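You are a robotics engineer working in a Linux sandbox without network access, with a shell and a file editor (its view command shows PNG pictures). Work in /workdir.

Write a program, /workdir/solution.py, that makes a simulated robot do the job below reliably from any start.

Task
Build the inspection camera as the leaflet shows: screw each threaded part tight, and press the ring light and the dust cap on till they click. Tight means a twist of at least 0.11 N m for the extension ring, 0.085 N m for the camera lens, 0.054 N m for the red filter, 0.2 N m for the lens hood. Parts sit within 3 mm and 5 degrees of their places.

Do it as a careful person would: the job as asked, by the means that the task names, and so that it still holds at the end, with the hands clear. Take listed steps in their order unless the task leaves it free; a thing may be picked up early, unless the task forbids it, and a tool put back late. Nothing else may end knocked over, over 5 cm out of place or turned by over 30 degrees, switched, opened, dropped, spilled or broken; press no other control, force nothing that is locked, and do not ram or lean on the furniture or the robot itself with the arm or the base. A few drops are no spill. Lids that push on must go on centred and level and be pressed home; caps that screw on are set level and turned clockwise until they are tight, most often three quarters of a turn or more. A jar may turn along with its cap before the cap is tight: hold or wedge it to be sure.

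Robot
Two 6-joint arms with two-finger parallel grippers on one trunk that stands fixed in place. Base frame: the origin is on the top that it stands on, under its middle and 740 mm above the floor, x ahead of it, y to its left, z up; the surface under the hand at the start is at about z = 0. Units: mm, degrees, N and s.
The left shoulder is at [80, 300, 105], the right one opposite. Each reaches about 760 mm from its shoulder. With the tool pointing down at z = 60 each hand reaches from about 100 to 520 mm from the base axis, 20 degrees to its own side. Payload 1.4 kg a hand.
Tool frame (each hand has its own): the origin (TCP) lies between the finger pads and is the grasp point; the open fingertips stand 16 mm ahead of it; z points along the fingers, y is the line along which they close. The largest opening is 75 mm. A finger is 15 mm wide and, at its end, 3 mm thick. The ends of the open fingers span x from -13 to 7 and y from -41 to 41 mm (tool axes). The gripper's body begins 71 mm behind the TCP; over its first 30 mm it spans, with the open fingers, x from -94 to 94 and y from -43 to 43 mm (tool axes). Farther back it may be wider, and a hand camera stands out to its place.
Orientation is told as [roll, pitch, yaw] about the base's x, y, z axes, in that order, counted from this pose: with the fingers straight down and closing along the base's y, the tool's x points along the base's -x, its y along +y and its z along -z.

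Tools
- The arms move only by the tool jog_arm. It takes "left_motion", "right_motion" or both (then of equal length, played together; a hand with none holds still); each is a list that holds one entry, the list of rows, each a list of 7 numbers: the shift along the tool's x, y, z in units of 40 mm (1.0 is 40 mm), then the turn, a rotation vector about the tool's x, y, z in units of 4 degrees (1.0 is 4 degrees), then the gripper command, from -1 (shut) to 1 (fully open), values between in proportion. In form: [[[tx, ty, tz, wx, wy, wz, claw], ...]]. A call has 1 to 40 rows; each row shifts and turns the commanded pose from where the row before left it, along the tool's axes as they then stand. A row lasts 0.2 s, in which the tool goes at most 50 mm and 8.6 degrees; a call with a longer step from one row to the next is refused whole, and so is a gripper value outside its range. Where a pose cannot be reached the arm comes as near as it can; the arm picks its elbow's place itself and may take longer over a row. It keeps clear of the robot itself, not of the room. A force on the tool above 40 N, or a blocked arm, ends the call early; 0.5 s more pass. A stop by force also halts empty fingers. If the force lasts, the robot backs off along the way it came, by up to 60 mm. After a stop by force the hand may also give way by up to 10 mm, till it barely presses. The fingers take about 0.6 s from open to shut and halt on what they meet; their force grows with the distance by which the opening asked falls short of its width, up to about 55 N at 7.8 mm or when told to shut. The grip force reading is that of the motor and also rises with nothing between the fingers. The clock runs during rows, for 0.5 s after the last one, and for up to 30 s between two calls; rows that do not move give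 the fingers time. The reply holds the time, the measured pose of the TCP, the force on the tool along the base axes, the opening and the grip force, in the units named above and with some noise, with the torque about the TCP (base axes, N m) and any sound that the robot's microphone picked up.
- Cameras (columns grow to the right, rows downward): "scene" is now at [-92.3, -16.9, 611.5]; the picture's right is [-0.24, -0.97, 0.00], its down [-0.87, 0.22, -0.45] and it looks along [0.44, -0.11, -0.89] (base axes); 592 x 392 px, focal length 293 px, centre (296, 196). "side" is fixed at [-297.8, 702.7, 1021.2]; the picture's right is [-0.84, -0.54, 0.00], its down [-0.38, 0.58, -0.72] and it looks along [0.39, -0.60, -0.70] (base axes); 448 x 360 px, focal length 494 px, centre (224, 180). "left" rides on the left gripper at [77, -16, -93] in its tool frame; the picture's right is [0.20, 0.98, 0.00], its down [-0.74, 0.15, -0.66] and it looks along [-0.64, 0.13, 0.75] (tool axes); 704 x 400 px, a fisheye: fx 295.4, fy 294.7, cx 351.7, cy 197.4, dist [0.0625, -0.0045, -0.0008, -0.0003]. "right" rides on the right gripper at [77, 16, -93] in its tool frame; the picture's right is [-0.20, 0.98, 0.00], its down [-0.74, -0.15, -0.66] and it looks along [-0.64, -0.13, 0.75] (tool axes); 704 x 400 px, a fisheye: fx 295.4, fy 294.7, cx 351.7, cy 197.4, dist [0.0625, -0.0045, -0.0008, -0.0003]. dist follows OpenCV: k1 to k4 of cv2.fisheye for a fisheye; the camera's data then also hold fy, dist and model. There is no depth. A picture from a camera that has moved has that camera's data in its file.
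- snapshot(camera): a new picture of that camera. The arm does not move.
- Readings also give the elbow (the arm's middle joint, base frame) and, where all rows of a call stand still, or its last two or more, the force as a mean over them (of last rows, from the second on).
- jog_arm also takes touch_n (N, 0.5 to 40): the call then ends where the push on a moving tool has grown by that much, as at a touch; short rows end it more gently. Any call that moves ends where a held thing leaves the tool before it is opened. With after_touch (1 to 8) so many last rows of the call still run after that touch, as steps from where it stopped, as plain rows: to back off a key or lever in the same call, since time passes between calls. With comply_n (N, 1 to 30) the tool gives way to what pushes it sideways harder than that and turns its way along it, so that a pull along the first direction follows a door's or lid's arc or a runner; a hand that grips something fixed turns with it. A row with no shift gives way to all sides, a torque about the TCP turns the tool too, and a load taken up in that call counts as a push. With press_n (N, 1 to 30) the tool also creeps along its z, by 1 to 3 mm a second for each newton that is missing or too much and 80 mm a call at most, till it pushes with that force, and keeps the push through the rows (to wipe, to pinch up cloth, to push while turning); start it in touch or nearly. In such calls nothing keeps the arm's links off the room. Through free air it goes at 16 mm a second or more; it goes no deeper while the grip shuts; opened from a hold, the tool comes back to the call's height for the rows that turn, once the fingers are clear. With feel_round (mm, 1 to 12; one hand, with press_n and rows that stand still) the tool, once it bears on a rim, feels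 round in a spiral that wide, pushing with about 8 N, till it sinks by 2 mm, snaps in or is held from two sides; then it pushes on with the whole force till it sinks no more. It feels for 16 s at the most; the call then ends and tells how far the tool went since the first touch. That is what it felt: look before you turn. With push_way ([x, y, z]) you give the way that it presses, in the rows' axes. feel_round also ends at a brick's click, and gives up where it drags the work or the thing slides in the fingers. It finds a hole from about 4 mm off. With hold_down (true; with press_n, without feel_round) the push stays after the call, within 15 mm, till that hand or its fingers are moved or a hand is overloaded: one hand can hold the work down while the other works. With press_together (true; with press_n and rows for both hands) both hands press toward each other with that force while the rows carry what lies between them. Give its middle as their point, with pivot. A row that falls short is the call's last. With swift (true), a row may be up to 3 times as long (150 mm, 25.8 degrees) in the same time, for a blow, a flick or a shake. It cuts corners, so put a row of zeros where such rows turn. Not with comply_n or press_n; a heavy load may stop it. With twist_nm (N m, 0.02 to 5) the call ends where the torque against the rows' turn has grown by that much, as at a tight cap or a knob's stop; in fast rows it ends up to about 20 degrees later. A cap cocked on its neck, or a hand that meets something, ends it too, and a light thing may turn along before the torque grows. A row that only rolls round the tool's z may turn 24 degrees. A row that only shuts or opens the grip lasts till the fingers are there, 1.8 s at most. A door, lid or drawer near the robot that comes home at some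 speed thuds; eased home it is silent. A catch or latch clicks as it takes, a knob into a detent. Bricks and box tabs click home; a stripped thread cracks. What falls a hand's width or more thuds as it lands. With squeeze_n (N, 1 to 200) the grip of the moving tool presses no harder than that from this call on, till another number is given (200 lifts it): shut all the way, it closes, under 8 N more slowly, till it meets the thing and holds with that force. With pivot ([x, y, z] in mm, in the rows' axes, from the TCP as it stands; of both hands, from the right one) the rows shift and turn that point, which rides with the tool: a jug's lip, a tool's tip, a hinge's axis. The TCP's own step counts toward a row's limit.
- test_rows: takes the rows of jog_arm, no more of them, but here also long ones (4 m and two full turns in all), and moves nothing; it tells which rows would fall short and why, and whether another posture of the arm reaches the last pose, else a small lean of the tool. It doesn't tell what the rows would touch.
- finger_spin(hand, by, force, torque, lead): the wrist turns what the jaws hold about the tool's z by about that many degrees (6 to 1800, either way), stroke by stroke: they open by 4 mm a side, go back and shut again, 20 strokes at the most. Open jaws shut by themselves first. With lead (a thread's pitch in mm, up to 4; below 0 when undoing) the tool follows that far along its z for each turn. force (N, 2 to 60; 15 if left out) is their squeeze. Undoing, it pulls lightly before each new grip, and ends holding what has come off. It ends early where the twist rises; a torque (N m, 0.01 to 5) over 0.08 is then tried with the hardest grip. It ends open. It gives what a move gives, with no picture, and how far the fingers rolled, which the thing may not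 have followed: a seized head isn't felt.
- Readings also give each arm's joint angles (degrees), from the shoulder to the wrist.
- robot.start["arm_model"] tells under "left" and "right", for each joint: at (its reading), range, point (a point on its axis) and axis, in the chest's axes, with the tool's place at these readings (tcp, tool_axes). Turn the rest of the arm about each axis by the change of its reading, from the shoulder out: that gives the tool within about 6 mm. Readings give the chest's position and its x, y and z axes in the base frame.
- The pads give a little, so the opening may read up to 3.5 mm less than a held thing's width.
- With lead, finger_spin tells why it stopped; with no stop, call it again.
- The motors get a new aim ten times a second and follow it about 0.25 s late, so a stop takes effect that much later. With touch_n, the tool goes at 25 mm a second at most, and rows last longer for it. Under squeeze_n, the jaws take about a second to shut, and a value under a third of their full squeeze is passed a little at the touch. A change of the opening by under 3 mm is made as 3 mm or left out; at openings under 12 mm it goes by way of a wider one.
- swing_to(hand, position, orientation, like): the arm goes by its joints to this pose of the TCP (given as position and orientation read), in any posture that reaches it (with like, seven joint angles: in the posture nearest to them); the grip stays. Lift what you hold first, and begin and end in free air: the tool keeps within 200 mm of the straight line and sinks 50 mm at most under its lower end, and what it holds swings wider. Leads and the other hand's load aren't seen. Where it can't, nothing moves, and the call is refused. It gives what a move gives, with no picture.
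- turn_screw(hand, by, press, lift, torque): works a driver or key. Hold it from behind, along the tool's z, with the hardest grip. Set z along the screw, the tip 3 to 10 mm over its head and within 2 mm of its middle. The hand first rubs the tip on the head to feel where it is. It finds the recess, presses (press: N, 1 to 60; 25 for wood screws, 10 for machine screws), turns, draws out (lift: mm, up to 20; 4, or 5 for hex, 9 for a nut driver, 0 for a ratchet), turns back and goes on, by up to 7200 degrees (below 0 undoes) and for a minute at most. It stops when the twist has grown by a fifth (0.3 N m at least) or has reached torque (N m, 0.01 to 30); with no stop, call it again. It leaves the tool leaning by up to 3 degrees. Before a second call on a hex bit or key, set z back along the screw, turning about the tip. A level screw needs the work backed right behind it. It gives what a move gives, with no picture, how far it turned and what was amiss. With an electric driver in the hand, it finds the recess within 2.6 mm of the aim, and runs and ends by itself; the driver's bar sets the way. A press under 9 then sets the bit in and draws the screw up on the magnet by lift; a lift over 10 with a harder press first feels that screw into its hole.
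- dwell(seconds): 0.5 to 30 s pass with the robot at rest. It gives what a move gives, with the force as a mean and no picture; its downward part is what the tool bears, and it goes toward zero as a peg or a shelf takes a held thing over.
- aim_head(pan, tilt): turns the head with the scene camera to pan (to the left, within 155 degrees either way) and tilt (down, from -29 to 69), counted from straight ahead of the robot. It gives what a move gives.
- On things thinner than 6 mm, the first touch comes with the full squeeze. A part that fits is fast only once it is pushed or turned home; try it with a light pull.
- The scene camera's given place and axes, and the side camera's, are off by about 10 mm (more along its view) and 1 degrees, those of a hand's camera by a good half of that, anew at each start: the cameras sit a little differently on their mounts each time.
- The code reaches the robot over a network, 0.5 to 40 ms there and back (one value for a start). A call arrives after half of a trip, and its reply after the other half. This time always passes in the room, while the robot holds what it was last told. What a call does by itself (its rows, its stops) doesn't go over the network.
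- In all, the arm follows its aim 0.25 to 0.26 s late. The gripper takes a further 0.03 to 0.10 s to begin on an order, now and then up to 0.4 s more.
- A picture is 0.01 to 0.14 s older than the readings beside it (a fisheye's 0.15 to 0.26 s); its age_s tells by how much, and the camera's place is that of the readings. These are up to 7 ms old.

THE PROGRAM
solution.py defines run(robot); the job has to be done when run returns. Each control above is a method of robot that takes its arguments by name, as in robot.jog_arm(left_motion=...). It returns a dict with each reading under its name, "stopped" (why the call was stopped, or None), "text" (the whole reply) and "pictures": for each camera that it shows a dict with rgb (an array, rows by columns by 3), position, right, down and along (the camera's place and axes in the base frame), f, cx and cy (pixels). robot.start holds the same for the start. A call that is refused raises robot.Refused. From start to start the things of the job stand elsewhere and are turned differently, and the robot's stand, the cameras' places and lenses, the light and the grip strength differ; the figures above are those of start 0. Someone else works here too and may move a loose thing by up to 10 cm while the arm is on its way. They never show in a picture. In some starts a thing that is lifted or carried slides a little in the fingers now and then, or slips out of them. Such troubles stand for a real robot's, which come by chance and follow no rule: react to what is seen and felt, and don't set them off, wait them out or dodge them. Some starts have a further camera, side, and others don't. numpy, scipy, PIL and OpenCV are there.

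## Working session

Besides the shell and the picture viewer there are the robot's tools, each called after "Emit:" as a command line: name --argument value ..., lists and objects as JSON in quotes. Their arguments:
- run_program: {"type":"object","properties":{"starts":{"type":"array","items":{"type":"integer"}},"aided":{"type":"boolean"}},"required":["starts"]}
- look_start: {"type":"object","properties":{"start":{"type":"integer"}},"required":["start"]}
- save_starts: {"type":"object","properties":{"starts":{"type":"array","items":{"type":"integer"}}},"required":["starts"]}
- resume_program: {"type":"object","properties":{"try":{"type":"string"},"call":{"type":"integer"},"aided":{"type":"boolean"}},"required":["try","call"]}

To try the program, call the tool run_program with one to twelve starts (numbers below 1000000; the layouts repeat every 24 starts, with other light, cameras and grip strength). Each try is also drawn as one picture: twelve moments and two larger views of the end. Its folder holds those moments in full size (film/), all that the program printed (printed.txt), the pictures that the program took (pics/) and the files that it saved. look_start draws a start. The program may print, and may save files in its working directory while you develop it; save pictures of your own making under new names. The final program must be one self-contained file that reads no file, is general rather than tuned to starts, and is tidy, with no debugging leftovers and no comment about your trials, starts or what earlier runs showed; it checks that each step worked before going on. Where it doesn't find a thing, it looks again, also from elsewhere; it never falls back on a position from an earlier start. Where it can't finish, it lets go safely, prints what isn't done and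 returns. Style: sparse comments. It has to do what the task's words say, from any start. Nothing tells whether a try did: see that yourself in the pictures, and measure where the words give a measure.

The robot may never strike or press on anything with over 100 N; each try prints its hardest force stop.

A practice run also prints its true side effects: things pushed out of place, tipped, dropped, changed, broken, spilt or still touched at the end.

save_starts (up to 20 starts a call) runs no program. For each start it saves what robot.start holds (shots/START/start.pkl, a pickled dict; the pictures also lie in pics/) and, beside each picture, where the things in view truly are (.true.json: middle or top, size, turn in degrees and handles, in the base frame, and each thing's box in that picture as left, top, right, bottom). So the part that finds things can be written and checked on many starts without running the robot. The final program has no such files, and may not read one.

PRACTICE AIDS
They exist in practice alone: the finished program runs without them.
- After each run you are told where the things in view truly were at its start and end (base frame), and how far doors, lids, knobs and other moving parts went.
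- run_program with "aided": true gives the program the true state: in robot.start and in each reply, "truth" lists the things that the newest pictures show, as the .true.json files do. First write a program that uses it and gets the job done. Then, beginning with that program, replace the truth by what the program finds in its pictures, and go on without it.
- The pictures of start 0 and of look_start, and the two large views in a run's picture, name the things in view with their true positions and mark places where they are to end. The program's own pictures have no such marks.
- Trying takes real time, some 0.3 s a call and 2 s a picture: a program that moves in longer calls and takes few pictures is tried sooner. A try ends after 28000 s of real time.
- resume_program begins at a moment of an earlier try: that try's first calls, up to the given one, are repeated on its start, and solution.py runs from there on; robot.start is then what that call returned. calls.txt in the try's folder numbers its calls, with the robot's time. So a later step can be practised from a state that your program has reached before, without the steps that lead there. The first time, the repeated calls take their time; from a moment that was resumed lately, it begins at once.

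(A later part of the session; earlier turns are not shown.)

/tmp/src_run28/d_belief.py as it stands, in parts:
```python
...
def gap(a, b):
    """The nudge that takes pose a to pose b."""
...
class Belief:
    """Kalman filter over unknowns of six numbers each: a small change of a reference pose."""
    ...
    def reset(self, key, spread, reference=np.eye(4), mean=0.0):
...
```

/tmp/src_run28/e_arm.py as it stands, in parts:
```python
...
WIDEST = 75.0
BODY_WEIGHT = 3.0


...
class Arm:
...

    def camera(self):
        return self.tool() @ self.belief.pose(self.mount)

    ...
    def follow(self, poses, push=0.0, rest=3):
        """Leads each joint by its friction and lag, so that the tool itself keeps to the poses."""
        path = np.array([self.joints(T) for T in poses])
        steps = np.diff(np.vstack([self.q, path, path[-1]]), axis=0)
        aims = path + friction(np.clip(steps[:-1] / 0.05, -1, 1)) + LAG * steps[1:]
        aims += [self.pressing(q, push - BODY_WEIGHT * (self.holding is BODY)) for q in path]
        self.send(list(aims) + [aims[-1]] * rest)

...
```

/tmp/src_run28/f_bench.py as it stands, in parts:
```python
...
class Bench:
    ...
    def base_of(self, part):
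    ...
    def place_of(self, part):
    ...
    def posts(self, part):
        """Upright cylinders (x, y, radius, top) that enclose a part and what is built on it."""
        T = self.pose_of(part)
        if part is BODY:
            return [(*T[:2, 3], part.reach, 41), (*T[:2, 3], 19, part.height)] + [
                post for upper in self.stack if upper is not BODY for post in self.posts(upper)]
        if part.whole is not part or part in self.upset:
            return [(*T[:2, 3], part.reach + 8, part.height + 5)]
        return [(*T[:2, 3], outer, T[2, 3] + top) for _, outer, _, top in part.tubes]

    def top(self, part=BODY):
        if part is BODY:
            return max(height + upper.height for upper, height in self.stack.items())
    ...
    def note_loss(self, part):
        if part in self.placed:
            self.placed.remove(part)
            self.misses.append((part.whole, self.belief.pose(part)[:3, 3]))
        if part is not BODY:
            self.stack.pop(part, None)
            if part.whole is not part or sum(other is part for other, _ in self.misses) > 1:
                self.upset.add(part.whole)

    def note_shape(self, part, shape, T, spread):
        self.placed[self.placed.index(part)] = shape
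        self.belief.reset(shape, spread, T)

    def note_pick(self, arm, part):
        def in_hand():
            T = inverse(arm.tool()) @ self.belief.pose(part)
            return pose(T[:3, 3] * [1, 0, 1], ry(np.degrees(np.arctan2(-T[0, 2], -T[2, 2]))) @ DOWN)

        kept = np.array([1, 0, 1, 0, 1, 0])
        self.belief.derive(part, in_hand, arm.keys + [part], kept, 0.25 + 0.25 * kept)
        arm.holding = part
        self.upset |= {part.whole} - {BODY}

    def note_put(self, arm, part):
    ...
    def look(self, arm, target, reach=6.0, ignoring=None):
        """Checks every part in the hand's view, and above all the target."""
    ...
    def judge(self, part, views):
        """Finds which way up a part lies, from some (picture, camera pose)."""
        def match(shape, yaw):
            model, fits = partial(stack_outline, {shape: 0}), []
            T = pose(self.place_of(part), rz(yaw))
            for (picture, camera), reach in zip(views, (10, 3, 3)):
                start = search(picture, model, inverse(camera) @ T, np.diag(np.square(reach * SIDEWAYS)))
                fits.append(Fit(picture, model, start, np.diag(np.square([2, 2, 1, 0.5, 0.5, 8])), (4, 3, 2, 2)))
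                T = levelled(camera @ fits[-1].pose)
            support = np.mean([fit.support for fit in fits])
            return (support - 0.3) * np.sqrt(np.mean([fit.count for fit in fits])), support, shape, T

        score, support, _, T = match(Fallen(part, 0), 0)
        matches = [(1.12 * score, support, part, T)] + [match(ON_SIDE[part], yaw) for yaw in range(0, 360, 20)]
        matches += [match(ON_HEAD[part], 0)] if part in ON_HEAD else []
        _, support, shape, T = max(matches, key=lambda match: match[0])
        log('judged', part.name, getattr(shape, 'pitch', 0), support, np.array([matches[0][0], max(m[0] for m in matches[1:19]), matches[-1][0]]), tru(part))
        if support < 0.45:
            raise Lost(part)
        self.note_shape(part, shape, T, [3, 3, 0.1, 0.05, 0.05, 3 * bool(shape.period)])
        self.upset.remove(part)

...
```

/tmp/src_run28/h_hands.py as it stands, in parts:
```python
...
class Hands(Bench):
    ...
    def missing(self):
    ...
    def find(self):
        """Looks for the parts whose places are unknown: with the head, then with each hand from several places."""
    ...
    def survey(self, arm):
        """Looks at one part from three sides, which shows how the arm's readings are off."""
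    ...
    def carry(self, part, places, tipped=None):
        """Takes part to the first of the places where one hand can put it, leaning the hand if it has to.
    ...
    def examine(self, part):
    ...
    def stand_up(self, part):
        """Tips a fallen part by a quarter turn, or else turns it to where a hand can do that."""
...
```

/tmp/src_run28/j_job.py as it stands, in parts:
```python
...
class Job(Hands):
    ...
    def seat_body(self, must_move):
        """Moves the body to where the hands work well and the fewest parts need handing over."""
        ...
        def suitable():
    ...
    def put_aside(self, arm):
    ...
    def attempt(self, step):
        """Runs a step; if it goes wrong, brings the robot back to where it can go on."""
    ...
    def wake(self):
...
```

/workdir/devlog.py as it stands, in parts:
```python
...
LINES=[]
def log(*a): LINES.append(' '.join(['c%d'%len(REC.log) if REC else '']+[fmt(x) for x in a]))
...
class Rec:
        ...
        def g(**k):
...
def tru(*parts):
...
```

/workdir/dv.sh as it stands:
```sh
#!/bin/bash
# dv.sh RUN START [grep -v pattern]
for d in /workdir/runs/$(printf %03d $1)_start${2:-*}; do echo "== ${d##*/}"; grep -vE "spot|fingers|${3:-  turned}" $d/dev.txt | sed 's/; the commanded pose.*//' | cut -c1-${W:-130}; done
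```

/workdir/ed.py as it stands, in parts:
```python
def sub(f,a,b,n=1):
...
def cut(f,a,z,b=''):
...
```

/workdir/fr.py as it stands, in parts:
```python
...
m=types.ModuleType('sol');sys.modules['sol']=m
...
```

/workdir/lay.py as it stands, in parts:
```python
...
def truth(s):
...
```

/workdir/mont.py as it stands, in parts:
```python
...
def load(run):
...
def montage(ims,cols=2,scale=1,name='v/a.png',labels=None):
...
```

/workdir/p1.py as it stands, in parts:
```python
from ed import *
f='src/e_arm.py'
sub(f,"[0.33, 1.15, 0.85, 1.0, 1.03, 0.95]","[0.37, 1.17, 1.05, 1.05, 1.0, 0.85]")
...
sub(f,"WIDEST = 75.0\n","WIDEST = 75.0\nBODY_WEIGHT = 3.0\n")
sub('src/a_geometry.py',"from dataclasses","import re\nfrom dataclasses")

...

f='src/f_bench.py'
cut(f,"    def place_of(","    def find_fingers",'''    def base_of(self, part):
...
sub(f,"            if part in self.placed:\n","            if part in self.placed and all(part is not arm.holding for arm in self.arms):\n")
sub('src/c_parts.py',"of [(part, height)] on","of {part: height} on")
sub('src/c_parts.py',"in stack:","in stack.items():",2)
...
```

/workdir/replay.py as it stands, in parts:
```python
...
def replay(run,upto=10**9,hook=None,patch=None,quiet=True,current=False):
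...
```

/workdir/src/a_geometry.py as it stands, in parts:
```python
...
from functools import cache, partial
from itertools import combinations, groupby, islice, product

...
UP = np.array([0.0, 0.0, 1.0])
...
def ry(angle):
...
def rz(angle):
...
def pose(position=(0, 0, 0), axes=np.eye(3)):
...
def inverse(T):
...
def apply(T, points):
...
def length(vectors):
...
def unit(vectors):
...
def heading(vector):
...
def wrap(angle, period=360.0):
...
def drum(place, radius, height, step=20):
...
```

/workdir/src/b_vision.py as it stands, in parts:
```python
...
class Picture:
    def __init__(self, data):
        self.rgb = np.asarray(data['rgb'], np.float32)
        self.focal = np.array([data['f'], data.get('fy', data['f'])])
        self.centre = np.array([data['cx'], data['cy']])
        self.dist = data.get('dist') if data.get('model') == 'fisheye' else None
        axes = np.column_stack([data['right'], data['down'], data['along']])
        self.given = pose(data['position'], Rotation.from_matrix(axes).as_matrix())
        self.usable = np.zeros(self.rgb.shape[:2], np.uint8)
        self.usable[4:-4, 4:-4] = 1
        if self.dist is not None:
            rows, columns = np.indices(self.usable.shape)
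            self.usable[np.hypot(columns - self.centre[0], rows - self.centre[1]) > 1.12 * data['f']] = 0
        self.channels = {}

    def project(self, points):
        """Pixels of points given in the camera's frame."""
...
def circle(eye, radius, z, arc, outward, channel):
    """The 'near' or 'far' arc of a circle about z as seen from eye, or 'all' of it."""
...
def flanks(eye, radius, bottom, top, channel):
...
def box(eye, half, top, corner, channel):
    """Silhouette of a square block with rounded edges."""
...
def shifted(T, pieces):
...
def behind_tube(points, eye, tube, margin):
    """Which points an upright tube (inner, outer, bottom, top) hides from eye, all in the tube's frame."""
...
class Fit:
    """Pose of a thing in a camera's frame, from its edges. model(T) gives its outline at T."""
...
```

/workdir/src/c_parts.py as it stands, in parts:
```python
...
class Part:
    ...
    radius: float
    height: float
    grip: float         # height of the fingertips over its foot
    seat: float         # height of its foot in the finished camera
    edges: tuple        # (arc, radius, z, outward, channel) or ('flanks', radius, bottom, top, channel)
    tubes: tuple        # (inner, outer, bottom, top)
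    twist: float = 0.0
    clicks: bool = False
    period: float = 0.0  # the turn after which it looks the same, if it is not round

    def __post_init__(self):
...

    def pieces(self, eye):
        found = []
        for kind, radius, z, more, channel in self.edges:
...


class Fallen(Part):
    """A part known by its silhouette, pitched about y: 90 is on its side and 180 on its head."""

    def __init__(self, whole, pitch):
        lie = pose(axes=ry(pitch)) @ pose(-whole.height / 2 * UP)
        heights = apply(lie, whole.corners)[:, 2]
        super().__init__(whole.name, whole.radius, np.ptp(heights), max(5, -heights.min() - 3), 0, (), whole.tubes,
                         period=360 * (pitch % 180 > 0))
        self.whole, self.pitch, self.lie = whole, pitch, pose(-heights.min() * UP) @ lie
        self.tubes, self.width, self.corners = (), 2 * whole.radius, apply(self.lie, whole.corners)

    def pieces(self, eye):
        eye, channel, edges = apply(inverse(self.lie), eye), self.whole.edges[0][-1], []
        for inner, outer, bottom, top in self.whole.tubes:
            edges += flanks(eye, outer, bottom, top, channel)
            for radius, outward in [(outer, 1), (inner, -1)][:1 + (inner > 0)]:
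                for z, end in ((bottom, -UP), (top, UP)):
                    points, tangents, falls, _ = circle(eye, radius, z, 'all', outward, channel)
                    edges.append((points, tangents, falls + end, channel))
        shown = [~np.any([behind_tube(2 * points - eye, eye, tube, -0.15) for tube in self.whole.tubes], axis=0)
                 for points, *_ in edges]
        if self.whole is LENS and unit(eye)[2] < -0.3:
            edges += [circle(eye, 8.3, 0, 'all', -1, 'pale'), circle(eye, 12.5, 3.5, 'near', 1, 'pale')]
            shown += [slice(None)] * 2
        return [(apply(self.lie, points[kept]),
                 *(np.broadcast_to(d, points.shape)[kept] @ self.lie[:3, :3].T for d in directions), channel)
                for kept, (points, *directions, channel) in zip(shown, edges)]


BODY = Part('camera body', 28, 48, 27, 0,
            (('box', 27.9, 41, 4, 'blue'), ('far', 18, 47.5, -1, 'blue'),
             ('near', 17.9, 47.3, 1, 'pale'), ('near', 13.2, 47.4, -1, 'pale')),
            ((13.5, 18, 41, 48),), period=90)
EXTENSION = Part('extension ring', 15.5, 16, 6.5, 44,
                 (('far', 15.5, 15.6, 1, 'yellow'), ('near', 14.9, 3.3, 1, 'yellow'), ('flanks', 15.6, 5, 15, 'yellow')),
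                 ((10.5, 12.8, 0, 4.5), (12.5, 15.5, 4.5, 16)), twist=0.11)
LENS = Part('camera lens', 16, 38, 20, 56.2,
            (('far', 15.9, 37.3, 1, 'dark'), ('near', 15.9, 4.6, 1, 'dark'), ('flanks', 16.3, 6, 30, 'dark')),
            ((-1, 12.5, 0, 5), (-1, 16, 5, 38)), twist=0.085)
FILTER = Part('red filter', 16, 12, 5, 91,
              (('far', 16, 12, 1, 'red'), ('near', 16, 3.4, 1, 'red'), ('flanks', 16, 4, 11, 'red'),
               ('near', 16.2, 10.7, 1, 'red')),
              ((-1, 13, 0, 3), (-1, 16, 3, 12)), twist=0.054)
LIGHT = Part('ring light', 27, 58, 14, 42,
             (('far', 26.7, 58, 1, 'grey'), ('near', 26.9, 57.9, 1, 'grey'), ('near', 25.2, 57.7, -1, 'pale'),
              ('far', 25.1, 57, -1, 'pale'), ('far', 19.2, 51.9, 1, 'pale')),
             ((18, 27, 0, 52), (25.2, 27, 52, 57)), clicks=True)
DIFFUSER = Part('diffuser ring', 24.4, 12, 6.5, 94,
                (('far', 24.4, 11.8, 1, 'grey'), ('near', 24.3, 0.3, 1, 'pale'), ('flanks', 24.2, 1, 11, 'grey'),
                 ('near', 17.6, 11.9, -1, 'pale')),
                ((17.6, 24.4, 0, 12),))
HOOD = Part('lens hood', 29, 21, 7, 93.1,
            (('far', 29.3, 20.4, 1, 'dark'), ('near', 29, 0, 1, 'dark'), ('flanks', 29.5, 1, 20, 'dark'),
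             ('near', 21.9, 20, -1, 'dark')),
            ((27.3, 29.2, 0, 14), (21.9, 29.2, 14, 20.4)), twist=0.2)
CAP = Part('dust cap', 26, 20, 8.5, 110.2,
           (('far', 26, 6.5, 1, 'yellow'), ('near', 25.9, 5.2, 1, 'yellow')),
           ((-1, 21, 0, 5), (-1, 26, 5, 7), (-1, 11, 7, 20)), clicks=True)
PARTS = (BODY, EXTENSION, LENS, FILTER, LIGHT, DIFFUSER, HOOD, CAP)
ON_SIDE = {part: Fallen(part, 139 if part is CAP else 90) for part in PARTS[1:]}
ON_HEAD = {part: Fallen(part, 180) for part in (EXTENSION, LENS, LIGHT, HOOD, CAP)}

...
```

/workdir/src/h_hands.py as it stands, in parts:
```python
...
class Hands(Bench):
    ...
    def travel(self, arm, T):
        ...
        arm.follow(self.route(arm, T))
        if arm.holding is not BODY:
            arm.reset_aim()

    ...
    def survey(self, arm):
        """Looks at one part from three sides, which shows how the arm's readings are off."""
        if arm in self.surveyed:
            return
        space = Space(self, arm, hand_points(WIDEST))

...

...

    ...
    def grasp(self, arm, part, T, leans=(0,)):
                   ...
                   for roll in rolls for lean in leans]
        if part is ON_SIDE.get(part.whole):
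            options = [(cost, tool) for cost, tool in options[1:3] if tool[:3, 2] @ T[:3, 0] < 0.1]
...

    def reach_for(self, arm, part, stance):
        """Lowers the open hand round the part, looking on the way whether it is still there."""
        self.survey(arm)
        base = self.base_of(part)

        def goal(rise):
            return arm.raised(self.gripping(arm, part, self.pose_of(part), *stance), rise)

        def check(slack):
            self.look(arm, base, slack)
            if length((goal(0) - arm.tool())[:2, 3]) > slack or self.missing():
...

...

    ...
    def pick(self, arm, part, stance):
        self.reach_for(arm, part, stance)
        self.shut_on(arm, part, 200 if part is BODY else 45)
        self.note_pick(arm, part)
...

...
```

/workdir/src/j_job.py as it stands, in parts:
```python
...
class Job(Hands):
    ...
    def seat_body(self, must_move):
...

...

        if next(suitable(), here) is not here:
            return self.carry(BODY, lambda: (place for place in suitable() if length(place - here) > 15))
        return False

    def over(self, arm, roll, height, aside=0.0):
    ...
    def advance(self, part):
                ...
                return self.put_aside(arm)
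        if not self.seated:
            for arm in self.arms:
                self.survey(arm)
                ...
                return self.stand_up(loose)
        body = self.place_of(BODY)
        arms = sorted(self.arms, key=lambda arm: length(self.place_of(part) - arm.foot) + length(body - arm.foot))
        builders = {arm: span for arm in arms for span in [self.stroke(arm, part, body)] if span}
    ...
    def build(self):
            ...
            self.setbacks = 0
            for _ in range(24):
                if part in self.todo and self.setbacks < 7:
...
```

```bash
cd /workdir; export OMP_NUM_THREADS=1; python3 - <<'E'
from ed import *
sub('src/a_geometry.py','combinations, groupby, islice, product','combinations, groupby, islice')
f='src/c_parts.py'
cut(f,'''    period: float = 0.0  # the''','''    def pieces(self, eye):
        found''','''    period: int = 0     # the turn after which it looks the same, if it is not round
    weight: float = 0.0

    def __post_init__(self):
        self.whole, self.lie = self, np.eye(4)
        self.width = 2 * (self.radius if self.period else self.tubes[-1][1])
        self.reach = self.radius * (1.42 if self.period else 1)
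        self.corners = np.vstack([drum(bottom * UP, outer, top - bottom, 45) for _, outer, bottom, top
                                  in ([(0, self.reach, 0, self.height)] if self.period else self.tubes)])

''')
cut(f,'class Fallen(Part):','EXTENSION = Part(','''class Fallen(Part):
    """A part known by its silhouette, pitched about y: 90 is on its side and 180 on its head."""

    def __init__(self, whole, pitch):
        lie = pose(axes=ry(pitch)) @ pose(-(whole.grip + 5 if whole.period else whole.height / 2) * UP)
        bounds = np.array([whole.radius, whole.radius, whole.height])
        corners = apply(lie, whole.corners.clip(-bounds, bounds))
        rise = -corners[:, 2].min()
        super().__init__(whole.name, whole.radius, np.ptp(corners[:, 2]), max(5, rise - 3), 0, (), whole.tubes,
                         period=360 if pitch % 180 or pitch and whole.period else whole.period, weight=whole.weight)
        self.whole, self.pitch, self.lie = whole, pitch, pose(rise * UP) @ lie
        self.tubes, self.width, self.corners = (), 2 * whole.radius, corners + rise * UP

    def pieces(self, eye):
        edges = self.body_edges if self.whole is BODY else self.round_edges
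        return shifted(self.lie, edges(apply(inverse(self.lie), eye)))

    def body_edges(self, eye):
        edges = BODY.pieces(eye) if eye[2] > 65 else box(eye, *BODY.edges[0][1:])
        for socket in SOCKETS if self.pitch == 180 and eye[0] < -50 else ():
            near = apply(inverse(socket), eye)
            edges += shifted(socket, flanks(near, 6, 0, 9, 'grey') + [circle(near, 4, 9.4, 'all', -1, 'pale')])
        return edges

    def round_edges(self, eye):
        channel, rims, edges = self.whole.edges[0][-1], [], []
        for inner, outer, bottom, top in self.whole.tubes:
            rims += flanks(eye, outer, bottom, top, channel)
            for radius, outward in [(outer, 1), (inner, -1)][:1 + (inner > 0)]:
                for z, end in ((bottom, -UP), (top, UP)):
                    points, tangents, falls, _ = circle(eye, radius, z, 'all', outward, channel)
                    rims.append((points, tangents, falls + end, channel))
        for points, tangents, falls, _ in rims:
            shown = ~np.any([behind_tube(2 * points - eye, eye, tube, -0.15) for tube in self.whole.tubes], axis=0)
            edges.append((*(values[shown] for values in np.broadcast_arrays(points, tangents, falls)), channel))
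        if self.whole is LENS and unit(eye)[2] < -0.3:
            edges += [circle(eye, 8.3, 0, 'all', -1, 'pale'), circle(eye, 12.5, 3.5, 'near', 1, 'pale')]
        return edges


BODY = Part('camera body', 28, 48, 27, 0,
            (('box', 27.7, 40.8, 3.5, 'blue'), ('far', 18, 47.5, -1, 'blue'),
             ('near', 17.9, 47.3, 1, 'pale'), ('near', 13.2, 47.4, -1, 'pale')),
            ((13.5, 18, 41, 48),), period=90, weight=3.0)
SOCKETS = [pose([-28, y, 16], ry(-90)) for y in (-12, 12)]
''')
sub(f,"for part in PARTS[1:]}\nON_HEAD","for part in PARTS}\nON_HEAD")
sub(f,"for part in (EXTENSION, LENS, LIGHT, HOOD, CAP)}","for part in PARTS if part not in (FILTER, DIFFUSER)}")
f='src/e_arm.py'
sub(f,"BODY_WEIGHT = 3.0\n","")
sub(f,"push - BODY_WEIGHT * (self.holding is BODY))","push - self.load())")
sub(f,'''    def camera(self):''','''    def load(self):
        return self.holding.weight if self.holding else 0.0

    def camera(self):''')
f='src/f_bench.py'
sub(f,'''        if part is BODY:
            return [(*T[:2, 3], part.reach, 41), (*T[:2, 3], 19, part.height)] + [
                post for upper in self.stack if upper is not BODY for post in self.posts(upper)]
        if part.whole is not part or part in self.upset:
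            return [(*T[:2, 3], part.reach + 8, part.height + 5)]
''','''        if part.whole is not part or part in self.upset:
            return [(*T[:2, 3], part.reach + 8, 66 if part.whole is BODY else part.height + 5)]
        if part is BODY:
            return [(*T[:2, 3], part.reach, 41), (*T[:2, 3], 19, part.height)] + [
                post for upper in self.stack if upper is not BODY for post in self.posts(upper)]
''')
sub(f,'''            if part.whole is not part or sum(other is part for other, _ in self.misses) > 1:
                self.upset.add(part.whole)
''','''        if part.whole is not part or sum(other is part for other, _ in self.misses) > 1:
            self.suspect(part)

    def suspect(self, part):
        if part is not BODY or len(self.stack) == 1:
            self.upset.add(part.whole)
''')
sub(f,"        self.upset |= {part.whole} - {BODY}\n","        self.suspect(part)\n")
cut(f,"        score, support, _, T = match(Fallen(part, 0), 0)","        if support < 0.45:",'''        shapes = [Fallen(part, 0), ON_SIDE[part]] + [ON_HEAD.get(part)] * (part in ON_HEAD)
        matches = [match(shape, yaw) for shape in shapes for yaw in range(0, shape.period or 1, 18)]
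        _, support, shape, T = max(matches, key=lambda match: match[0])
        log('judged', part.name, shape.pitch, heading(T[:3, 0]), support, *[' '.join('%d:%.1f' % (heading(m[3][:3, 0]), m[0]) for m in sorted(matches, key=lambda m: -m[0]) if m[2] is s and m[0] > 3)[:40] + ' |' for s in shapes], tru(part))
''')
sub(f,'''            return (support - 0.3) * np.sqrt(np.mean([fit.count for fit in fits])), support, shape, T
''','''            score = (support - 0.3) * np.sqrt(np.mean([fit.count for fit in fits])) * (1 if shape.pitch else 1.12)
            return score, support, shape, T
''')
sub(f,"self.note_shape(part, shape, T, [3, 3, 0.1,","self.note_shape(part, shape if shape.pitch else part, T, [3, 3, 0.1,")
f='src/h_hands.py'
sub(f,"if arm.holding is not BODY:","if not arm.load():")
sub(f,"200 if part is BODY else 45","200 if part.weight else 45")
sub(f,"if part is ON_SIDE.get(part.whole):","if part.period == 360:")
sub(f,'''        if arm in self.surveyed:
            return
''','')
sub(f,'''        self.survey(arm)
        base = self.base_of(part)

        def goal(rise):''','''        def goal(rise):''')
sub(f,"self.look(arm, base, slack)","self.look(arm, self.base_of(part), slack)")
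f='src/j_job.py'
cut(f,"        if not self.seated:\n","        body = self.place_of(BODY)\n",'''            if arm not in self.surveyed:
                return self.survey(arm)
        for loose in self.placed:
            if loose in self.upset:
                return self.examine(loose)
            if loose.whole is not loose:
                return self.stand_up(loose)
        if not self.seated:
            return self.seat_body(must_move=False)
''')
sub(f,'''        if next(suitable(), here) is not here:
            return self.carry(BODY, lambda: (place for place in suitable() if length(place - here) > 15))
        return False
''','''        moved = next(suitable(), here) is not here and self.carry(
            BODY, lambda: (place for place in suitable() if length(place - here) > 15))
        self.seated = True
        return moved
''')
sub(f,"for _ in range(24):","for _ in range(32):")
E
cat > e14.py <<'E'
def main(robot):
    J=Job(robot);J.wake();J.find()
    for arm in J.arms*2:
        if J.missing() or arm not in J.surveyed: J.attempt(J.find if J.missing() else partial(J.survey,arm))
    part=BODY
    def settle(up):
        if J.missing(): return J.find()
        for arm in J.arms:
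            if arm.holding: return J.put_aside(arm)
        if part in J.upset: return J.examine(part)
        shape=[p for p in J.placed if p.whole is part][0]
        if up:
            if shape is part: return 'ok'
            return J.stand_up(shape)
        if shape is ON_HEAD[part]: return 'ok'
        n[0]+=1
        if n[0]>3: return 'ok'
        if shape is not part:
            log('side')
            J.belief.references[shape]=J.belief.pose(shape)@pose(axes=rz(180));J.belief.mean[J.belief.slots[shape]]*=0
            flip=Fallen(BODY,90);flip.lie=pose(axes=rz(180))@flip.lie;flip.corners=flip.corners*[-1,-1,1]
            J.note_shape(shape,flip,J.belief.pose(shape),[3,3,.1,.05,.05,3]);shape=flip
        places=partial(J.open_places,shape,J.place_of(shape))
        J.carry(shape,places,ON_SIDE[part] if shape is part else ON_HEAD[part]) or J.carry(shape,places)
    for up in (0,1):
        n=[0];J.setbacks=0
        for _ in range(14):
            if J.setbacks>3 or J.attempt(partial(settle,up))=='ok': break
        log('RESULT',up,tru(part))
        if not up:
            for p in [p for p in J.placed if p.whole is part]: J.placed.remove(p)
            J.upset.add(part)
E
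./mk.sh e14.py
```

```text
(no output)
```

Emit:
run_program --starts '[1,2,3,4]' --aided true

```text
start 1: the program ran to its end; ended at 245 s after 147 calls; force stops 0; side effects: none; picture: runs/030_start1/film.png
truly, at the start (base frame, mm): camera body middle [252.0, 6.0, 24.0], turned -109.0 degrees; diffuser ring middle [368.0, -150.0, 6.0], turned 34.0 degrees; extension ring middle [173.0, 75.0, 8.0], turned -133.0 degrees; camera lens middle [377.0, -34.0, 19.0], turned 10.0 degrees; red filter middle [260.0, 250.0, 6.0], turned -70.0 degrees; ring light middle [256.0, 96.0, 29.0], turned -53.0 degrees; lens hood middle [256.0, -167.0, 11.0], turned -143.0 degrees; dust cap middle [388.0, 105.0, 10.0], turned -41.0 degrees; leaflet middle [564.0, -11.0, 133.0], turned -88.0 degrees
truly, at the end (base frame, mm): camera body middle [221.0, -35.0, 24.0], turned 73.0 degrees; diffuser ring middle [368.0, -150.0, 6.0], turned 34.0 degrees; extension ring middle [173.0, 75.0, 8.0], turned -133.0 degrees; camera lens middle [377.0, -31.0, 19.0], turned 10.0 degrees; red filter middle [260.0, 250.0, 6.0], turned -70.0 degrees; ring light middle [256.0, 96.0, 29.0], turned -53.0 degrees; lens hood middle [256.0, -167.0, 11.0], turned -143.0 degrees; dust cap middle [388.0, 105.0, 10.0], turned -41.0 degrees; leaflet middle [564.0, -11.0, 133.0], turned -88.0 degrees

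start 2: the program ran to its end; ended at 262 s after 161 calls; force stops 0; side effects: none; picture: runs/030_start2/film.png
truly, at the start (base frame, mm): camera body middle [389.0, -68.0, 24.0], turned -180.0 degrees; diffuser ring middle [209.0, -95.0, 6.0], turned 96.0 degrees; extension ring middle [249.0, -170.0, 8.0], turned -155.0 degrees; camera lens middle [167.0, 43.0, 19.0], turned 43.0 degrees; red filter middle [319.0, -12.0, 6.0], turned -99.0 degrees; ring light middle [126.0, -141.0, 29.0], turned -82.0 degrees; lens hood middle [298.0, -253.0, 11.0], turned -105.0 degrees; dust cap middle [321.0, 98.0, 10.0], turned 137.0 degrees; leaflet middle [571.0, -121.0, 133.0], turned -86.0 degrees
truly, at the end (base frame, mm): camera body middle [379.0, -352.0, 24.0], turned 92.0 degrees; diffuser ring middle [209.0, -95.0, 6.0], turned 96.0 degrees; extension ring middle [249.0, -170.0, 8.0], turned -155.0 degrees; camera lens middle [167.0, 43.0, 19.0], turned 43.0 degrees; red filter middle [319.0, -12.0, 6.0], turned -99.0 degrees; ring light middle [126.0, -141.0, 29.0], turned -82.0 degrees; lens hood middle [298.0, -253.0, 11.0], turned -105.0 degrees; dust cap middle [321.0, 98.0, 10.0], turned 137.0 degrees; leaflet middle [571.0, -121.0, 133.0], turned -86.0 degrees

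start 3: the program ran to its end; ended at 323 s after 204 calls; force stops 0; side effects: none; picture: runs/030_start3/film.png
truly, at the start (base frame, mm): camera body middle [147.0, -59.0, 24.0], turned -84.0 degrees; diffuser ring middle [337.0, -222.0, 6.0], turned -43.0 degrees; extension ring middle [353.0, 204.0, 8.0], turned -16.0 degrees; camera lens middle [223.0, 209.0, 19.0], turned 4.0 degrees; red filter middle [159.0, 214.0, 6.0], turned -178.0 degrees; ring light middle [333.0, -85.0, 29.0], turned -64.0 degrees; lens hood middle [223.0, 94.0, 11.0], turned -133.0 degrees; dust cap middle [225.0, 1.0, 10.0], turned 90.0 degrees; leaflet middle [526.0, 46.0, 133.0], turned -90.0 degrees
truly, at the end (base frame, mm): camera body middle [157.0, -126.0, 24.0], turned 71.0 degrees; diffuser ring middle [337.0, -222.0, 6.0], turned -43.0 degrees; extension ring middle [353.0, 204.0, 8.0], turned -16.0 degrees; camera lens middle [223.0, 209.0, 19.0], turned 4.0 degrees; red filter middle [159.0, 214.0, 6.0], turned -178.0 degrees; ring light middle [333.0, -85.0, 29.0], turned -64.0 degrees; lens hood middle [223.0, 94.0, 11.0], turned -133.0 degrees; dust cap middle [225.0, 1.0, 10.0], turned 90.0 degrees; leaflet middle [526.0, 46.0, 133.0], turned -90.0 degrees

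start 4: the program ran to its end; ended at 575 s after 396 calls; force stops 0; side effects: none; picture: runs/030_start4/film.png
truly, at the start (base frame, mm): camera body middle [215.0, -95.0, 24.0], turned 80.0 degrees; diffuser ring middle [262.0, -1.0, 6.0], turned -7.0 degrees; extension ring middle [325.0, 170.0, 8.0], turned -143.0 degrees; camera lens middle [262.0, 180.0, 19.0], turned 125.0 degrees; red filter middle [118.0, 68.0, 6.0], turned 22.0 degrees; ring light middle [306.0, -96.0, 29.0], turned 104.0 degrees; lens hood middle [332.0, -243.0, 11.0], turned -31.0 degrees; dust cap middle [282.0, 93.0, 10.0], turned -15.0 degrees; leaflet middle [558.0, 42.0, 133.0], turned -94.0 degrees
truly, at the end (base frame, mm): camera body middle [190.0, -154.0, 24.0], turned -126.0 degrees; diffuser ring middle [262.0, -1.0, 6.0], turned -7.0 degrees; extension ring middle [325.0, 170.0, 8.0], turned -143.0 degrees; camera lens middle [262.0, 180.0, 19.0], turned 125.0 degrees; red filter middle [118.0, 68.0, 6.0], turned 22.0 degrees; ring light middle [306.0, -96.0, 29.0], turned 104.0 degrees; lens hood middle [332.0, -243.0, 11.0], turned -31.0 degrees; dust cap middle [282.0, 93.0, 10.0], turned -15.0 degrees; leaflet middle [558.0, 42.0, 133.0], turned -94.0 degrees
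```

```bash
cd /workdir; W=230 ./dv.sh 30 '*' tested
```

```text
== 030_start1
c44 picked camera body right 101.76 40.00 55.80
c55 carried camera body right [316.00 -266.00 0.00]
c58 VIEW camera body right
c61 VIEW camera body right
c64 VIEW camera body right
c64 judged camera body 180 -72.22 0.74  | -71:3.3 | -72:6.1 -72:5.5 17:5.5 107:5.3 -162:5.0  | body 307,-236,0 y17 t180
c64 RESULT 0 body 307,-236,0 y17 t180
c71 VIEW camera body right
c74 VIEW camera body right
c77 VIEW camera body right
c77 judged camera body 180 -72.28 0.91 17:4.2 | -73:3.5 107:3.3 -72:3.0 | -72:9.4 17:9.0 107:8.4 -162:8.3 107:6.4  | body 307,-236,0 y17 t180
c86 picked camera body right -89.90 40.00 55.80
c90 GONE ring 368,-150,0 y34 t0
c96 carried camera body right [252.00 -42.00 0.00]
c103 VIEW camera body right
c106 VIEW camera body right
c109 VIEW camera body right
c109 judged camera body 90 -27.40 0.87  | -27:9.1 -27:9.0 152:8.6 152:8.6 | -117:4.0 -117:3.8 62:3.7 -27:3.6 63:3.6  | body 255,-45,0 y62 t90
c125 unsettled [-0.71 -1.43 -18.08]
c126 picked camera body right -81.10 40.00 56.30
c137 carried camera body right [204.00 -26.00 0.00]
c141 VIEW camera body right
c144 VIEW camera body right
c147 VIEW camera body right
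c147 judged camera body 0 73.92 0.89 73:12.1 -15:6.6 56:3.8 3:3.8 | 73:3.5 -16:3.3 | 72:5.9 -17:5.8 -107:5.4 163:5.2 -16:3.1 | body 225,-36,0 y73 t0
c147 RESULT 1 body 225,-36,0 y73 t0
== 030_start2
c43 picked camera body right -127.43 40.00 55.60
c53 carried camera body right [380.00 -138.00 0.00]
c56 VIEW camera body right
c59 VIEW camera body right
c62 VIEW camera body right
c62 judged camera body 90 126.57 0.82  | 126:8.3 -53:8.2 -53:7.2 -53:7.1 126:6.6  |  | body 384,-148,0 y-144 t90
c62 side
c73 picked camera body right 99.89 0.00 55.60
c83 carried camera body right [380.00 -138.00 0.00]
c86 VIEW camera body right
c89 VIEW camera body right
c92 VIEW camera body right
c92 judged camera body 90 126.57 0.81  | 126:8.1 -53:8.0 -53:6.8 126:6.5 -53:6.2  |  | body 384,-147,0 y-144 t90
c92 side
c101 picked camera body right 99.92 0.00 55.60
c111 carried camera body right [380.00 -138.00 0.00]
c114 VIEW camera body right
c117 VIEW camera body right
c120 VIEW camera body right
c120 judged camera body 90 126.63 0.82  | 126:8.2 -53:8.1 -53:8.1 -53:6.4 126:4.1  |  | body 382,-147,0 y-144 t90
c120 RESULT 0 body 382,-147,0 y-144 t90
c127 VIEW camera body right
c130 VIEW camera body right
c133 VIEW camera body right
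c133 judged camera body 90 126.68 0.86  | 126:8.8 -53:8.1 -53:5.7 -53:5.6 126:4.0  |  | body 382,-147,0 y-144 t90
c142 picked camera body right 99.87 40.00 55.60
c152 carried camera body right [380.00 -346.00 0.00]
c155 VIEW camera body right
c158 VIEW camera body right
c161 VIEW camera body right
c161 judged camera body 0 2.30 0.94 2:13.1 2:7.6 78:4.9 22:4.1 | 2:3.7 | 2:7.8 2:7.0 -87:7.0 -178:6.9 92:6.8 -87: | body 383,-352,0 y92 t0
c161 RESULT 1 body 383,-352,0 y92 t0
== 030_start3
c49 unsettled [-0.36 0.07 1.55]
c50 picked camera body right -71.01 40.00 55.90
c60 carried camera body right [188.00 -122.00 0.00]
c63 VIEW camera body right
c66 VIEW camera body right
c69 VIEW camera body right
c69 judged camera body 90 153.80 0.77  | 153:8.0 153:7.9 -26:7.7 -26:7.6 153:3.4  |  | body 191,-126,0 y-116 t90
c69 side
c79 picked camera body right -81.01 40.00 55.90
c89 carried camera body right [252.00 -314.00 0.00]
c92 VIEW camera body right
c95 VIEW camera body right
c98 VIEW camera body right
c98 judged camera body 90 96.26 0.84  | 96:8.5 96:8.5 -84:7.7 -83:7.6 |  | body 269,-309,0 y-174 t90
c98 side
c106 picked camera body right -82.95 40.00 55.90
c116 carried camera body right [220.00 -186.00 0.00]
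c119 VIEW camera body right
c122 VIEW camera body right
c125 VIEW camera body right
c125 judged camera body 180 134.92 0.93 45:4.8 45:4.8 | 134:3.2 135:3.1 | 134:9.7 134:9.6 44:9.3 44:9.2 -45:8.7 -4 | body 213,-182,0 y-134 t180
c125 RESULT 0 body 213,-182,0 y-134 t180
c132 VIEW camera body right
c135 VIEW camera body right
c138 VIEW camera body right
c138 judged camera body 180 134.73 0.94 45:6.0 45:5.8 | 135:3.2 134:3.2 | 134:9.8 134:9.8 44:9.5 44:9.5 -45:8.9 -4 | body 213,-182,0 y-134 t180
c154 unsettled [-0.29 -1.08 -2.81]
c155 picked camera body right 98.66 40.00 55.90
c165 carried camera body right [172.00 -138.00 0.00]
c168 VIEW camera body right
c171 VIEW camera body right
c174 VIEW camera body right
c174 judged camera body 90 -24.63 0.91  | -24:8.9 -24:8.8 155:6.7 155:6.7 -24:6.3  |  | body 197,-153,0 y65 t90
c183 picked camera body right -71.21 40.00 55.60
c194 carried camera body right [156.00 -122.00 0.00]
c198 VIEW camera body right
c201 VIEW camera body right
c204 VIEW camera body right
c204 judged camera body 0 70.82 0.88 70:11.8 70:11.8 -19:8.6 13:3.4 |  | 70:5.6 -19:5.0 160:4.7 -109:4.5 160:3.3 | body 161,-127,0 y71 t0
c204 RESULT 1 body 161,-127,0 y71 t0
== 030_start4
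c41 picked camera body right 129.43 40.00 55.70
c45 GONE light 306,-96,0 y104 t0
c51 carried camera body right [188.00 -74.00 0.00]
c58 VIEW camera body right
c61 VIEW camera body right
c64 VIEW camera body right
c64 judged camera body 90 160.09 0.74  | 160:7.0 160:7.0 -20:6.9 -20:6.8 160:5.5  |  | body 184,-77,0 y-111 t90
c64 side
c72 picked camera body right 99.70 0.00 55.70
c82 carried camera body right [172.00 -74.00 0.00]
c85 VIEW camera body right
c88 VIEW camera body right
c91 VIEW camera body right
c91 judged camera body 90 163.92 0.77  | 163:7.5 163:7.2 -16:6.9 -16:6.9 -16:3.8 |  | body 166,-80,0 y-107 t90
c91 side
c100 picked camera body right 100.45 0.00 55.70
c110 carried camera body right [172.00 -74.00 0.00]
c113 VIEW camera body right
c116 VIEW camera body right
c119 VIEW camera body right
c119 judged camera body 90 163.74 0.78  | 163:7.6 163:7.5 -16:7.0 -16:6.9 -16:4.9  |  | body 166,-80,0 y-107 t90
c119 RESULT 0 body 166,-80,0 y-107 t90
c126 VIEW camera body right
c129 VIEW camera body right
c132 VIEW camera body right
c132 judged camera body 90 163.64 0.86  | 163:9.0 -16:8.2 -16:8.1 163:7.0 -16:5.6  | 73:3.0 | body 166,-80,0 y-107 t90
c145   ! jog_arm  {'left hand out of reach, approached as far as the arm can': "row 1 (row 1: the arm would meet the robot's body; short by 10.0 mm and 2.0 degrees)"}
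c146 TROUBLE the left arm was halted ring 325,170,0 y-143 t0 | body 166,-80,0 y-107 t90
c177 picked camera body right 99.35 0.00 55.70
c188 carried camera body right [172.00 -74.00 0.00]
c192 VIEW camera body right
c196 VIEW camera body right
c200 VIEW camera body right
c200 judged camera body 90 163.71 0.76  | 163:7.3 163:7.2 -16:6.9 -16:6.9 163:3.6  |  | body 164,-79,0 y-107 t90
c224 picked camera body right 99.93 0.00 55.70
c235 carried camera body right [172.00 -74.00 0.00]
c239 VIEW camera body right
c243 VIEW camera body right
c247 VIEW camera body right
c247 judged camera body 90 -16.23 0.72  | -16:6.7 163:6.6 -16:6.6 163:5.9 -16:4.3  |  | body 165,-79,0 y-107 t90
c264 picked camera body right 105.24 0.00 55.70
c274 carried camera body right [188.00 -90.00 0.00]
c278 VIEW camera body right
c282 VIEW camera body right
c285 VIEW camera body right
c285 judged camera body 90 158.45 0.86  | 158:8.8 -21:8.2 -21:8.1 158:7.7 158:6.8  | 67:3.2 | body 161,-86,0 y-112 t90
c311 picked camera body right 94.90 0.00 55.70
c322 carried camera body right [172.00 -90.00 0.00]
c326 VIEW camera body right
c330 VIEW camera body right
c334 VIEW camera body right
c334 judged camera body 90 -18.22 0.74  | -18:7.0 161:7.0 -18:6.8 -18:6.2 161:5.6  |  | body 165,-95,0 y-109 t90
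c347 picked camera body right 105.49 0.00 55.70
c358 carried camera body right [188.00 -106.00 0.00]
c362 VIEW camera body right
c365 VIEW camera body right
c369 VIEW camera body right
c369 judged camera body 90 156.57 0.87  | 156:9.1 -23:8.1 -23:8.1 156:7.0 -23:4.5 | 65:3.2 -114:3.1 | body 160,-102,0 y-114 t90
c385 picked camera body right -85.40 -40.00 55.70
c396 carried camera body right [204.00 -154.00 0.00]
c396 RESULT 1 body 186,-151,0 y-126 t0
```

```bash
cd /workdir; export OMP_NUM_THREADS=1; python3 cl.py 30.1 110 128 right "camera body" "camera lens" | cut -c1-200; python3 fm.py "30.1:[112,115,117] 30.4:[239,243,247]" 3 1.0 "0:400,140:560"
```

```text
110 test 32 ([251.0, -43.0, 33.0], 90) ([377.0, -34.0, 19.0], 0)
111 jog_ 29 [255.9, -43.2, 105.5] [32, 29, 87, 84, 58, 52] 74.6 ([251.0, -43.0, 33.0], 90) ([377.0, -34.0, 19.0], 0)
112 swin  [255.8, -43.0, 105.8] [32, 29, 87, 84, 58, 52] 74.6 ([251.0, -43.0, 33.0], 90) ([377.0, -34.0, 19.0], 0)
113 snap  ring 0.94 cap 1.00 light 0.94 body 1.00
114 jog_ 5 [255.1, -46.1, 84.4] [31, 31, 90, 81, 58, 52] 74.6 ([251.0, -43.0, 33.0], 90) ([377.0, -34.0, 19.0], 0)
115 snap  cap 1.00 light 0.95 body 1.00
116 jog_ 12 [254.4, -43.4, 51.5] [31, 33, 95, 73, 57, 51] 74.5 ([251.0, -43.0, 33.0], 90) ([377.0, -33.0, 19.0], 0)
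117 snap  cap 1.00 light 0.96 body 0.93
118 jog_ 5 [254.2, -43.3, 51.6] [31, 33, 95, 74, 57, 51] 74.5 ([251.0, -43.0, 33.0], 90) ([377.0, -33.0, 19.0], 1)
119 jog_ 5 [254.2, -43.2, 51.5] [31, 33, 95, 73, 57, 51] 74.5 ([251.0, -43.0, 33.0], 90) ([377.0, -33.0, 19.0], 1)
120 jog_ 5 [254.5, -42.9, 51.4] [31, 33, 95, 73, 57, 51] 74.5 ([251.0, -43.0, 33.0], 90) ([377.0, -33.0, 19.0], 1)
121 jog_ 5 [254.4, -42.8, 51.1] [31, 33, 95, 73, 57, 51] 74.5 ([251.0, -43.0, 33.0], 90) ([377.0, -33.0, 19.0], 1)
122 jog_ 5 [254.4, -42.6, 51.0] [31, 33, 95, 73, 57, 51] 74.5 ([251.0, -43.0, 33.0], 90) ([377.0, -32.0, 19.0], 1)
123 jog_ 5 [254.5, -43.0, 50.4] [31, 33, 95, 73, 57, 51] 74.5 ([251.0, -43.0, 33.0], 90) ([377.0, -32.0, 19.0], 1)
124 jog_ 5 [255.6, -42.5, 49.8] [31, 33, 95, 73, 57, 51] 74.5 ([251.0, -43.0, 33.0], 90) ([378.0, -32.0, 19.0], 2)
125 jog_ 5 [255.6, -42.2, 49.7] [31, 33, 95, 73, 57, 51] 74.5 ([251.0, -43.0, 33.0], 90) ([378.0, -32.0, 19.0], 2)
126 jog_ 2 [256.7, -41.9, 48.8] [31, 33, 95, 72, 57, 52] 56.3 ([252.0, -41.0, 33.0], 90) ([376.0, -36.0, 21.0], 13)
127 jog_ 7 [260.3, -41.0, 70.5] [31, 32, 92, 76, 57, 51] 56.3 ([255.0, -40.0, 51.0], 90) ([377.0, -31.0, 19.0], 0)
128 snap  cap 1.00 light 0.99
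5
```

View /workdir/v/a.png

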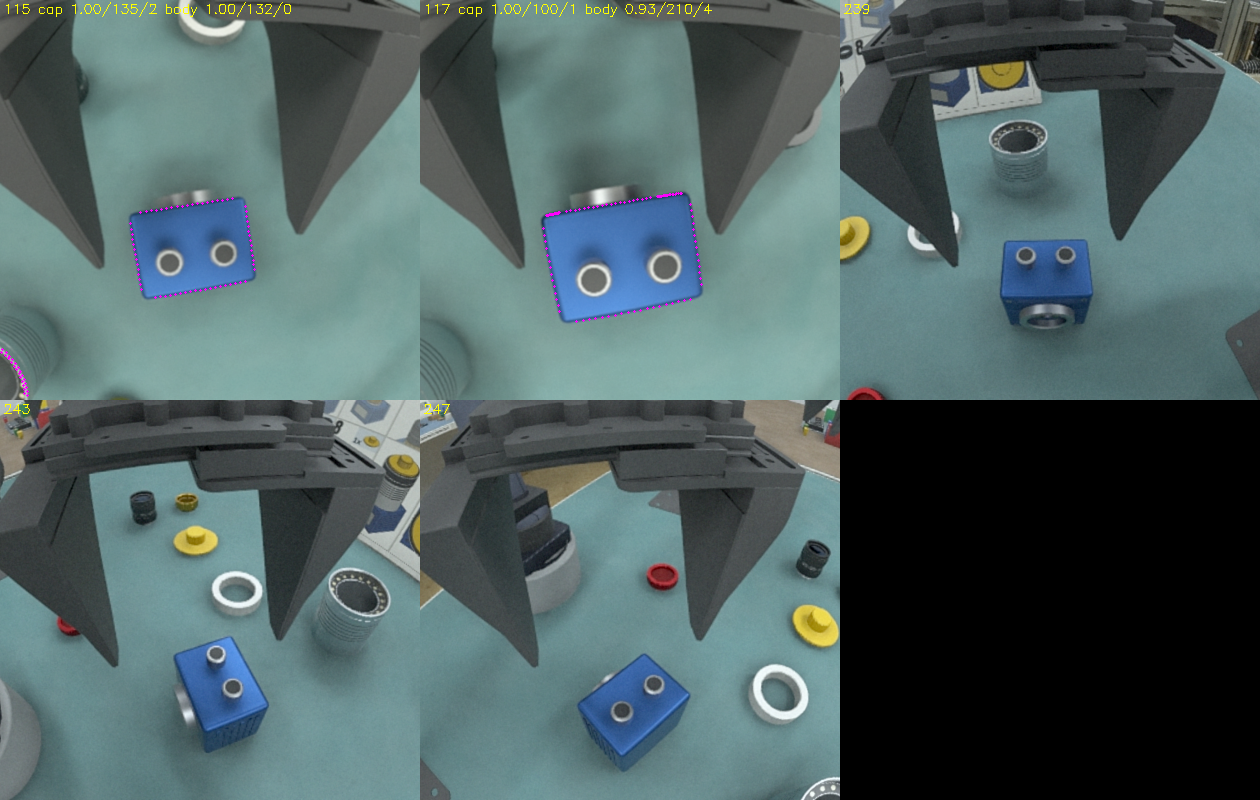

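```bash
cd /workdir; cat replay.py swap.py
```

```text
# replays a run's log through that run's own solution.py; hook(g, call_no) is called before each call
import sys,glob,pickle,cv2,numpy as np,os
def folder(run):
    a=run.split('.');return sorted(glob.glob('/workdir/runs/%03d_start%s'%(int(a[0]),a[1] if len(a)>1 else '*')))[0]
class Done(BaseException): pass
class Fake:
    class Refused(Exception): pass
    def __init__(s,d,upto,hook): s.d=d;s.start=d['start'];s.i=0;s.upto=upto;s.hook=hook
    def __getattr__(s,n):
        def f(**k):
            if s.hook: s.hook(s.i)
            if s.i>=min(s.upto,len(s.d['log'])): raise Done
            e=s.d['log'][s.i];s.i+=1
            if e['call']!=n: print('DIVERGED at',s.i,e['call'],n);raise Done
            if not e['r']: raise s.Refused('refused')
            r=dict(e['r']);r['pictures']={c:{**p,'rgb':cv2.imdecode(p['png'],1)} for c,p in r['pictures'].items()}
            return r
        return f
def replay(run,upto=10**9,hook=None,patch=None,quiet=True,current=False):
    F=folder(run);d=pickle.load(open(F+'/log.pkl','rb'));g={'__name__':'sol'}
    import types;m=types.ModuleType('sol');sys.modules['sol']=m;g=m.__dict__
    src='/workdir/solution.py' if current else F+'/solution.py'
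    exec(compile(open(src).read(),src,'exec'),g)
    if quiet: g['log']=lambda *a:None
    init=g['Job'].__init__
    def keep(self,*a): g['JOB']=self;init(self,*a)
    g['Job'].__init__=keep;g['Rec'].save=lambda s:None
    if patch: patch(g)
    try: g['run'](Fake(d,upto,(lambda i:hook(g,i)) if hook else None))
    except Done: pass
    return g
# replay a run with its own code up to a call, then hand the state to the current sources
import sys;sys.path.insert(0,'/workdir')
from replay import *
import types,time
def state(run,upto):
    f='/tmp/state_%s_%d.pkl'%(run,upto)
    if not os.path.exists(f):
        g=replay(run,upto);J=g['JOB'];N=lambda p:p.name if hasattr(p,'name') else p
        pickle.dump(dict(slots={N(k):v for k,v in J.belief.slots.items()},refs={N(k):v for k,v in J.belief.references.items()},mean=J.belief.mean,cov=J.belief.covariance,
          arms=[dict(q=a.q,aim=a.aim,width=a.width,opening=a.opening,holding=N(a.holding)) for a in J.arms],stack={N(k):v for k,v in J.stack.items()},placed=[N(p) for p in J.placed],leaflet=J.leaflet,todo=[N(p) for p in J.todo]),open(f,'wb'))
    s=pickle.load(open(f,'rb'));m=types.ModuleType('sol');sys.modules['sol']=m
    exec(''.join(open(f).read() for f in sorted(glob.glob('/workdir/src/[a-z]_*.py'))+['/workdir/devlog.py']),m.__dict__)
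    class R: start=pickle.load(open(folder(run)+'/log.pkl','rb'))['start']
    J=m.Job(R);B={p.name:p for p in m.PARTS};P=lambda k:B.get(k,k)
    J.belief.slots={P(k):v for k,v in s['slots'].items()};J.belief.references={P(k):v for k,v in s['refs'].items()};J.belief.mean=s['mean'];J.belief.covariance=s['cov']
    for a,d in zip(J.arms,s['arms']): vars(a).update(d);a.holding=P(a.holding);a.allows=lambda *a:True
    J.stack={P(k):v for k,v in s['stack'].items()};J.placed=[P(p) for p in s['placed']];J.todo=[P(p) for p in s['todo']];J.leaflet=s['leaflet']
    return m,J
```

```bash
cd /workdir; export OMP_NUM_THREADS=1; cat > getviews.py <<'E'
from replay import *
for run in sys.argv[1:]:
    out=[]
    def patch(g):
        j=g['Bench'].judge
        def judge(s,part,views):
            out.append(dict(run=run,c=len(g['REC'].log),name=part.name,place=s.place_of(part),views=[({k:v for k,v in vars(p).items() if k!='channels'},c) for p,c in views],truth=g['REC'].truth.get(part.name)))
            return j(s,part,views)
        g['Bench'].judge=judge
    replay(run,patch=patch);pickle.dump(out,open('/tmp/views_%s.pkl'%run,'wb'));print(run,len(out))
E
(python3 getviews.py 30.1 30.2 30.3 &  python3 getviews.py 30.4; wait)
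cat > t_judge.py <<'E'
from fr import *
import sol,time
from mont import montage
class B(Bench):
    def __init__(s): s.belief=Belief();s.stack={BODY:0.}
ims=[];lb=[]
for f in sorted(glob.glob('/tmp/views_%s.pkl'%sys.argv[1])):
    for v in pickle.load(open(f,'rb')):
        if len(sys.argv)>2 and v['c'] not in eval(sys.argv[2]): continue
        part=[p for p in PARTS if p.name==v['name']][0];b=B();b.placed=[part];b.upset={part};b.belief.reset(part,np.ones(6),pose(v['place']))
        views=[]
        for d,c in v['views']:
            p=Picture.__new__(Picture);vars(p).update(d,channels={});views.append((p,c))
        t=time.time()
        try: b.judge(part,views)
        except Lost: print('LOST')
        print(v['run'],v['c'],LINES[-1][19:],'true',v['truth']['tilt'],round(wrap(v['truth']['yaw']-90)),'%.1fs'%(time.time()-t))
        if len(sys.argv)>2:
            s=b.placed[0];T=b.belief.pose(s)
            for p,c in views:
                model=partial(stack_outline,{s:0});fit=Fit(p,model,inverse(c)@T,np.diag(np.square([2,2,1,.5,.5,8])),(4,3,2,2))
                uv=p.project(apply(fit.pose,model(fit.pose).points));m=np.rint(uv.mean(0)).astype(int)-80
                im=cv2.resize(p.rgb[m[1]:m[1]+160,m[0]:m[0]+160].astype(np.uint8),None,fx=2.5,fy=2.5,interpolation=cv2.INTER_CUBIC)
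                for u in uv[::2]: cv2.circle(im,tuple(np.rint((u-m+.5)*2.5-.5).astype(int).tolist()),1,(255,0,255),-1)
                ims.append(im[::-1,::-1]);lb.append('%d %.2f %s'%(v['c'],fit.support,gap(inverse(c)@T,fit.pose).round(1)))
if ims: montage(ims,3,labels=lb)
E
python3 t_judge.py 30.4 "[247,285]"
```

```text
30.4 9
30.1 4
30.2 5
30.3 6Traceback (most recent call last):
  File "/workdir/t_judge.py", line 15, in <module>
    try: b.judge(part,views)
         ~~~~~~~^^^^^^^^^^^^
  File "<string>", line 1066, in judge
  File "<string>", line 1831, in tru
  File "<string>", line 1831, in <genexpr>
AttributeError: 'NoneType' object has no attribute 'truth'
```

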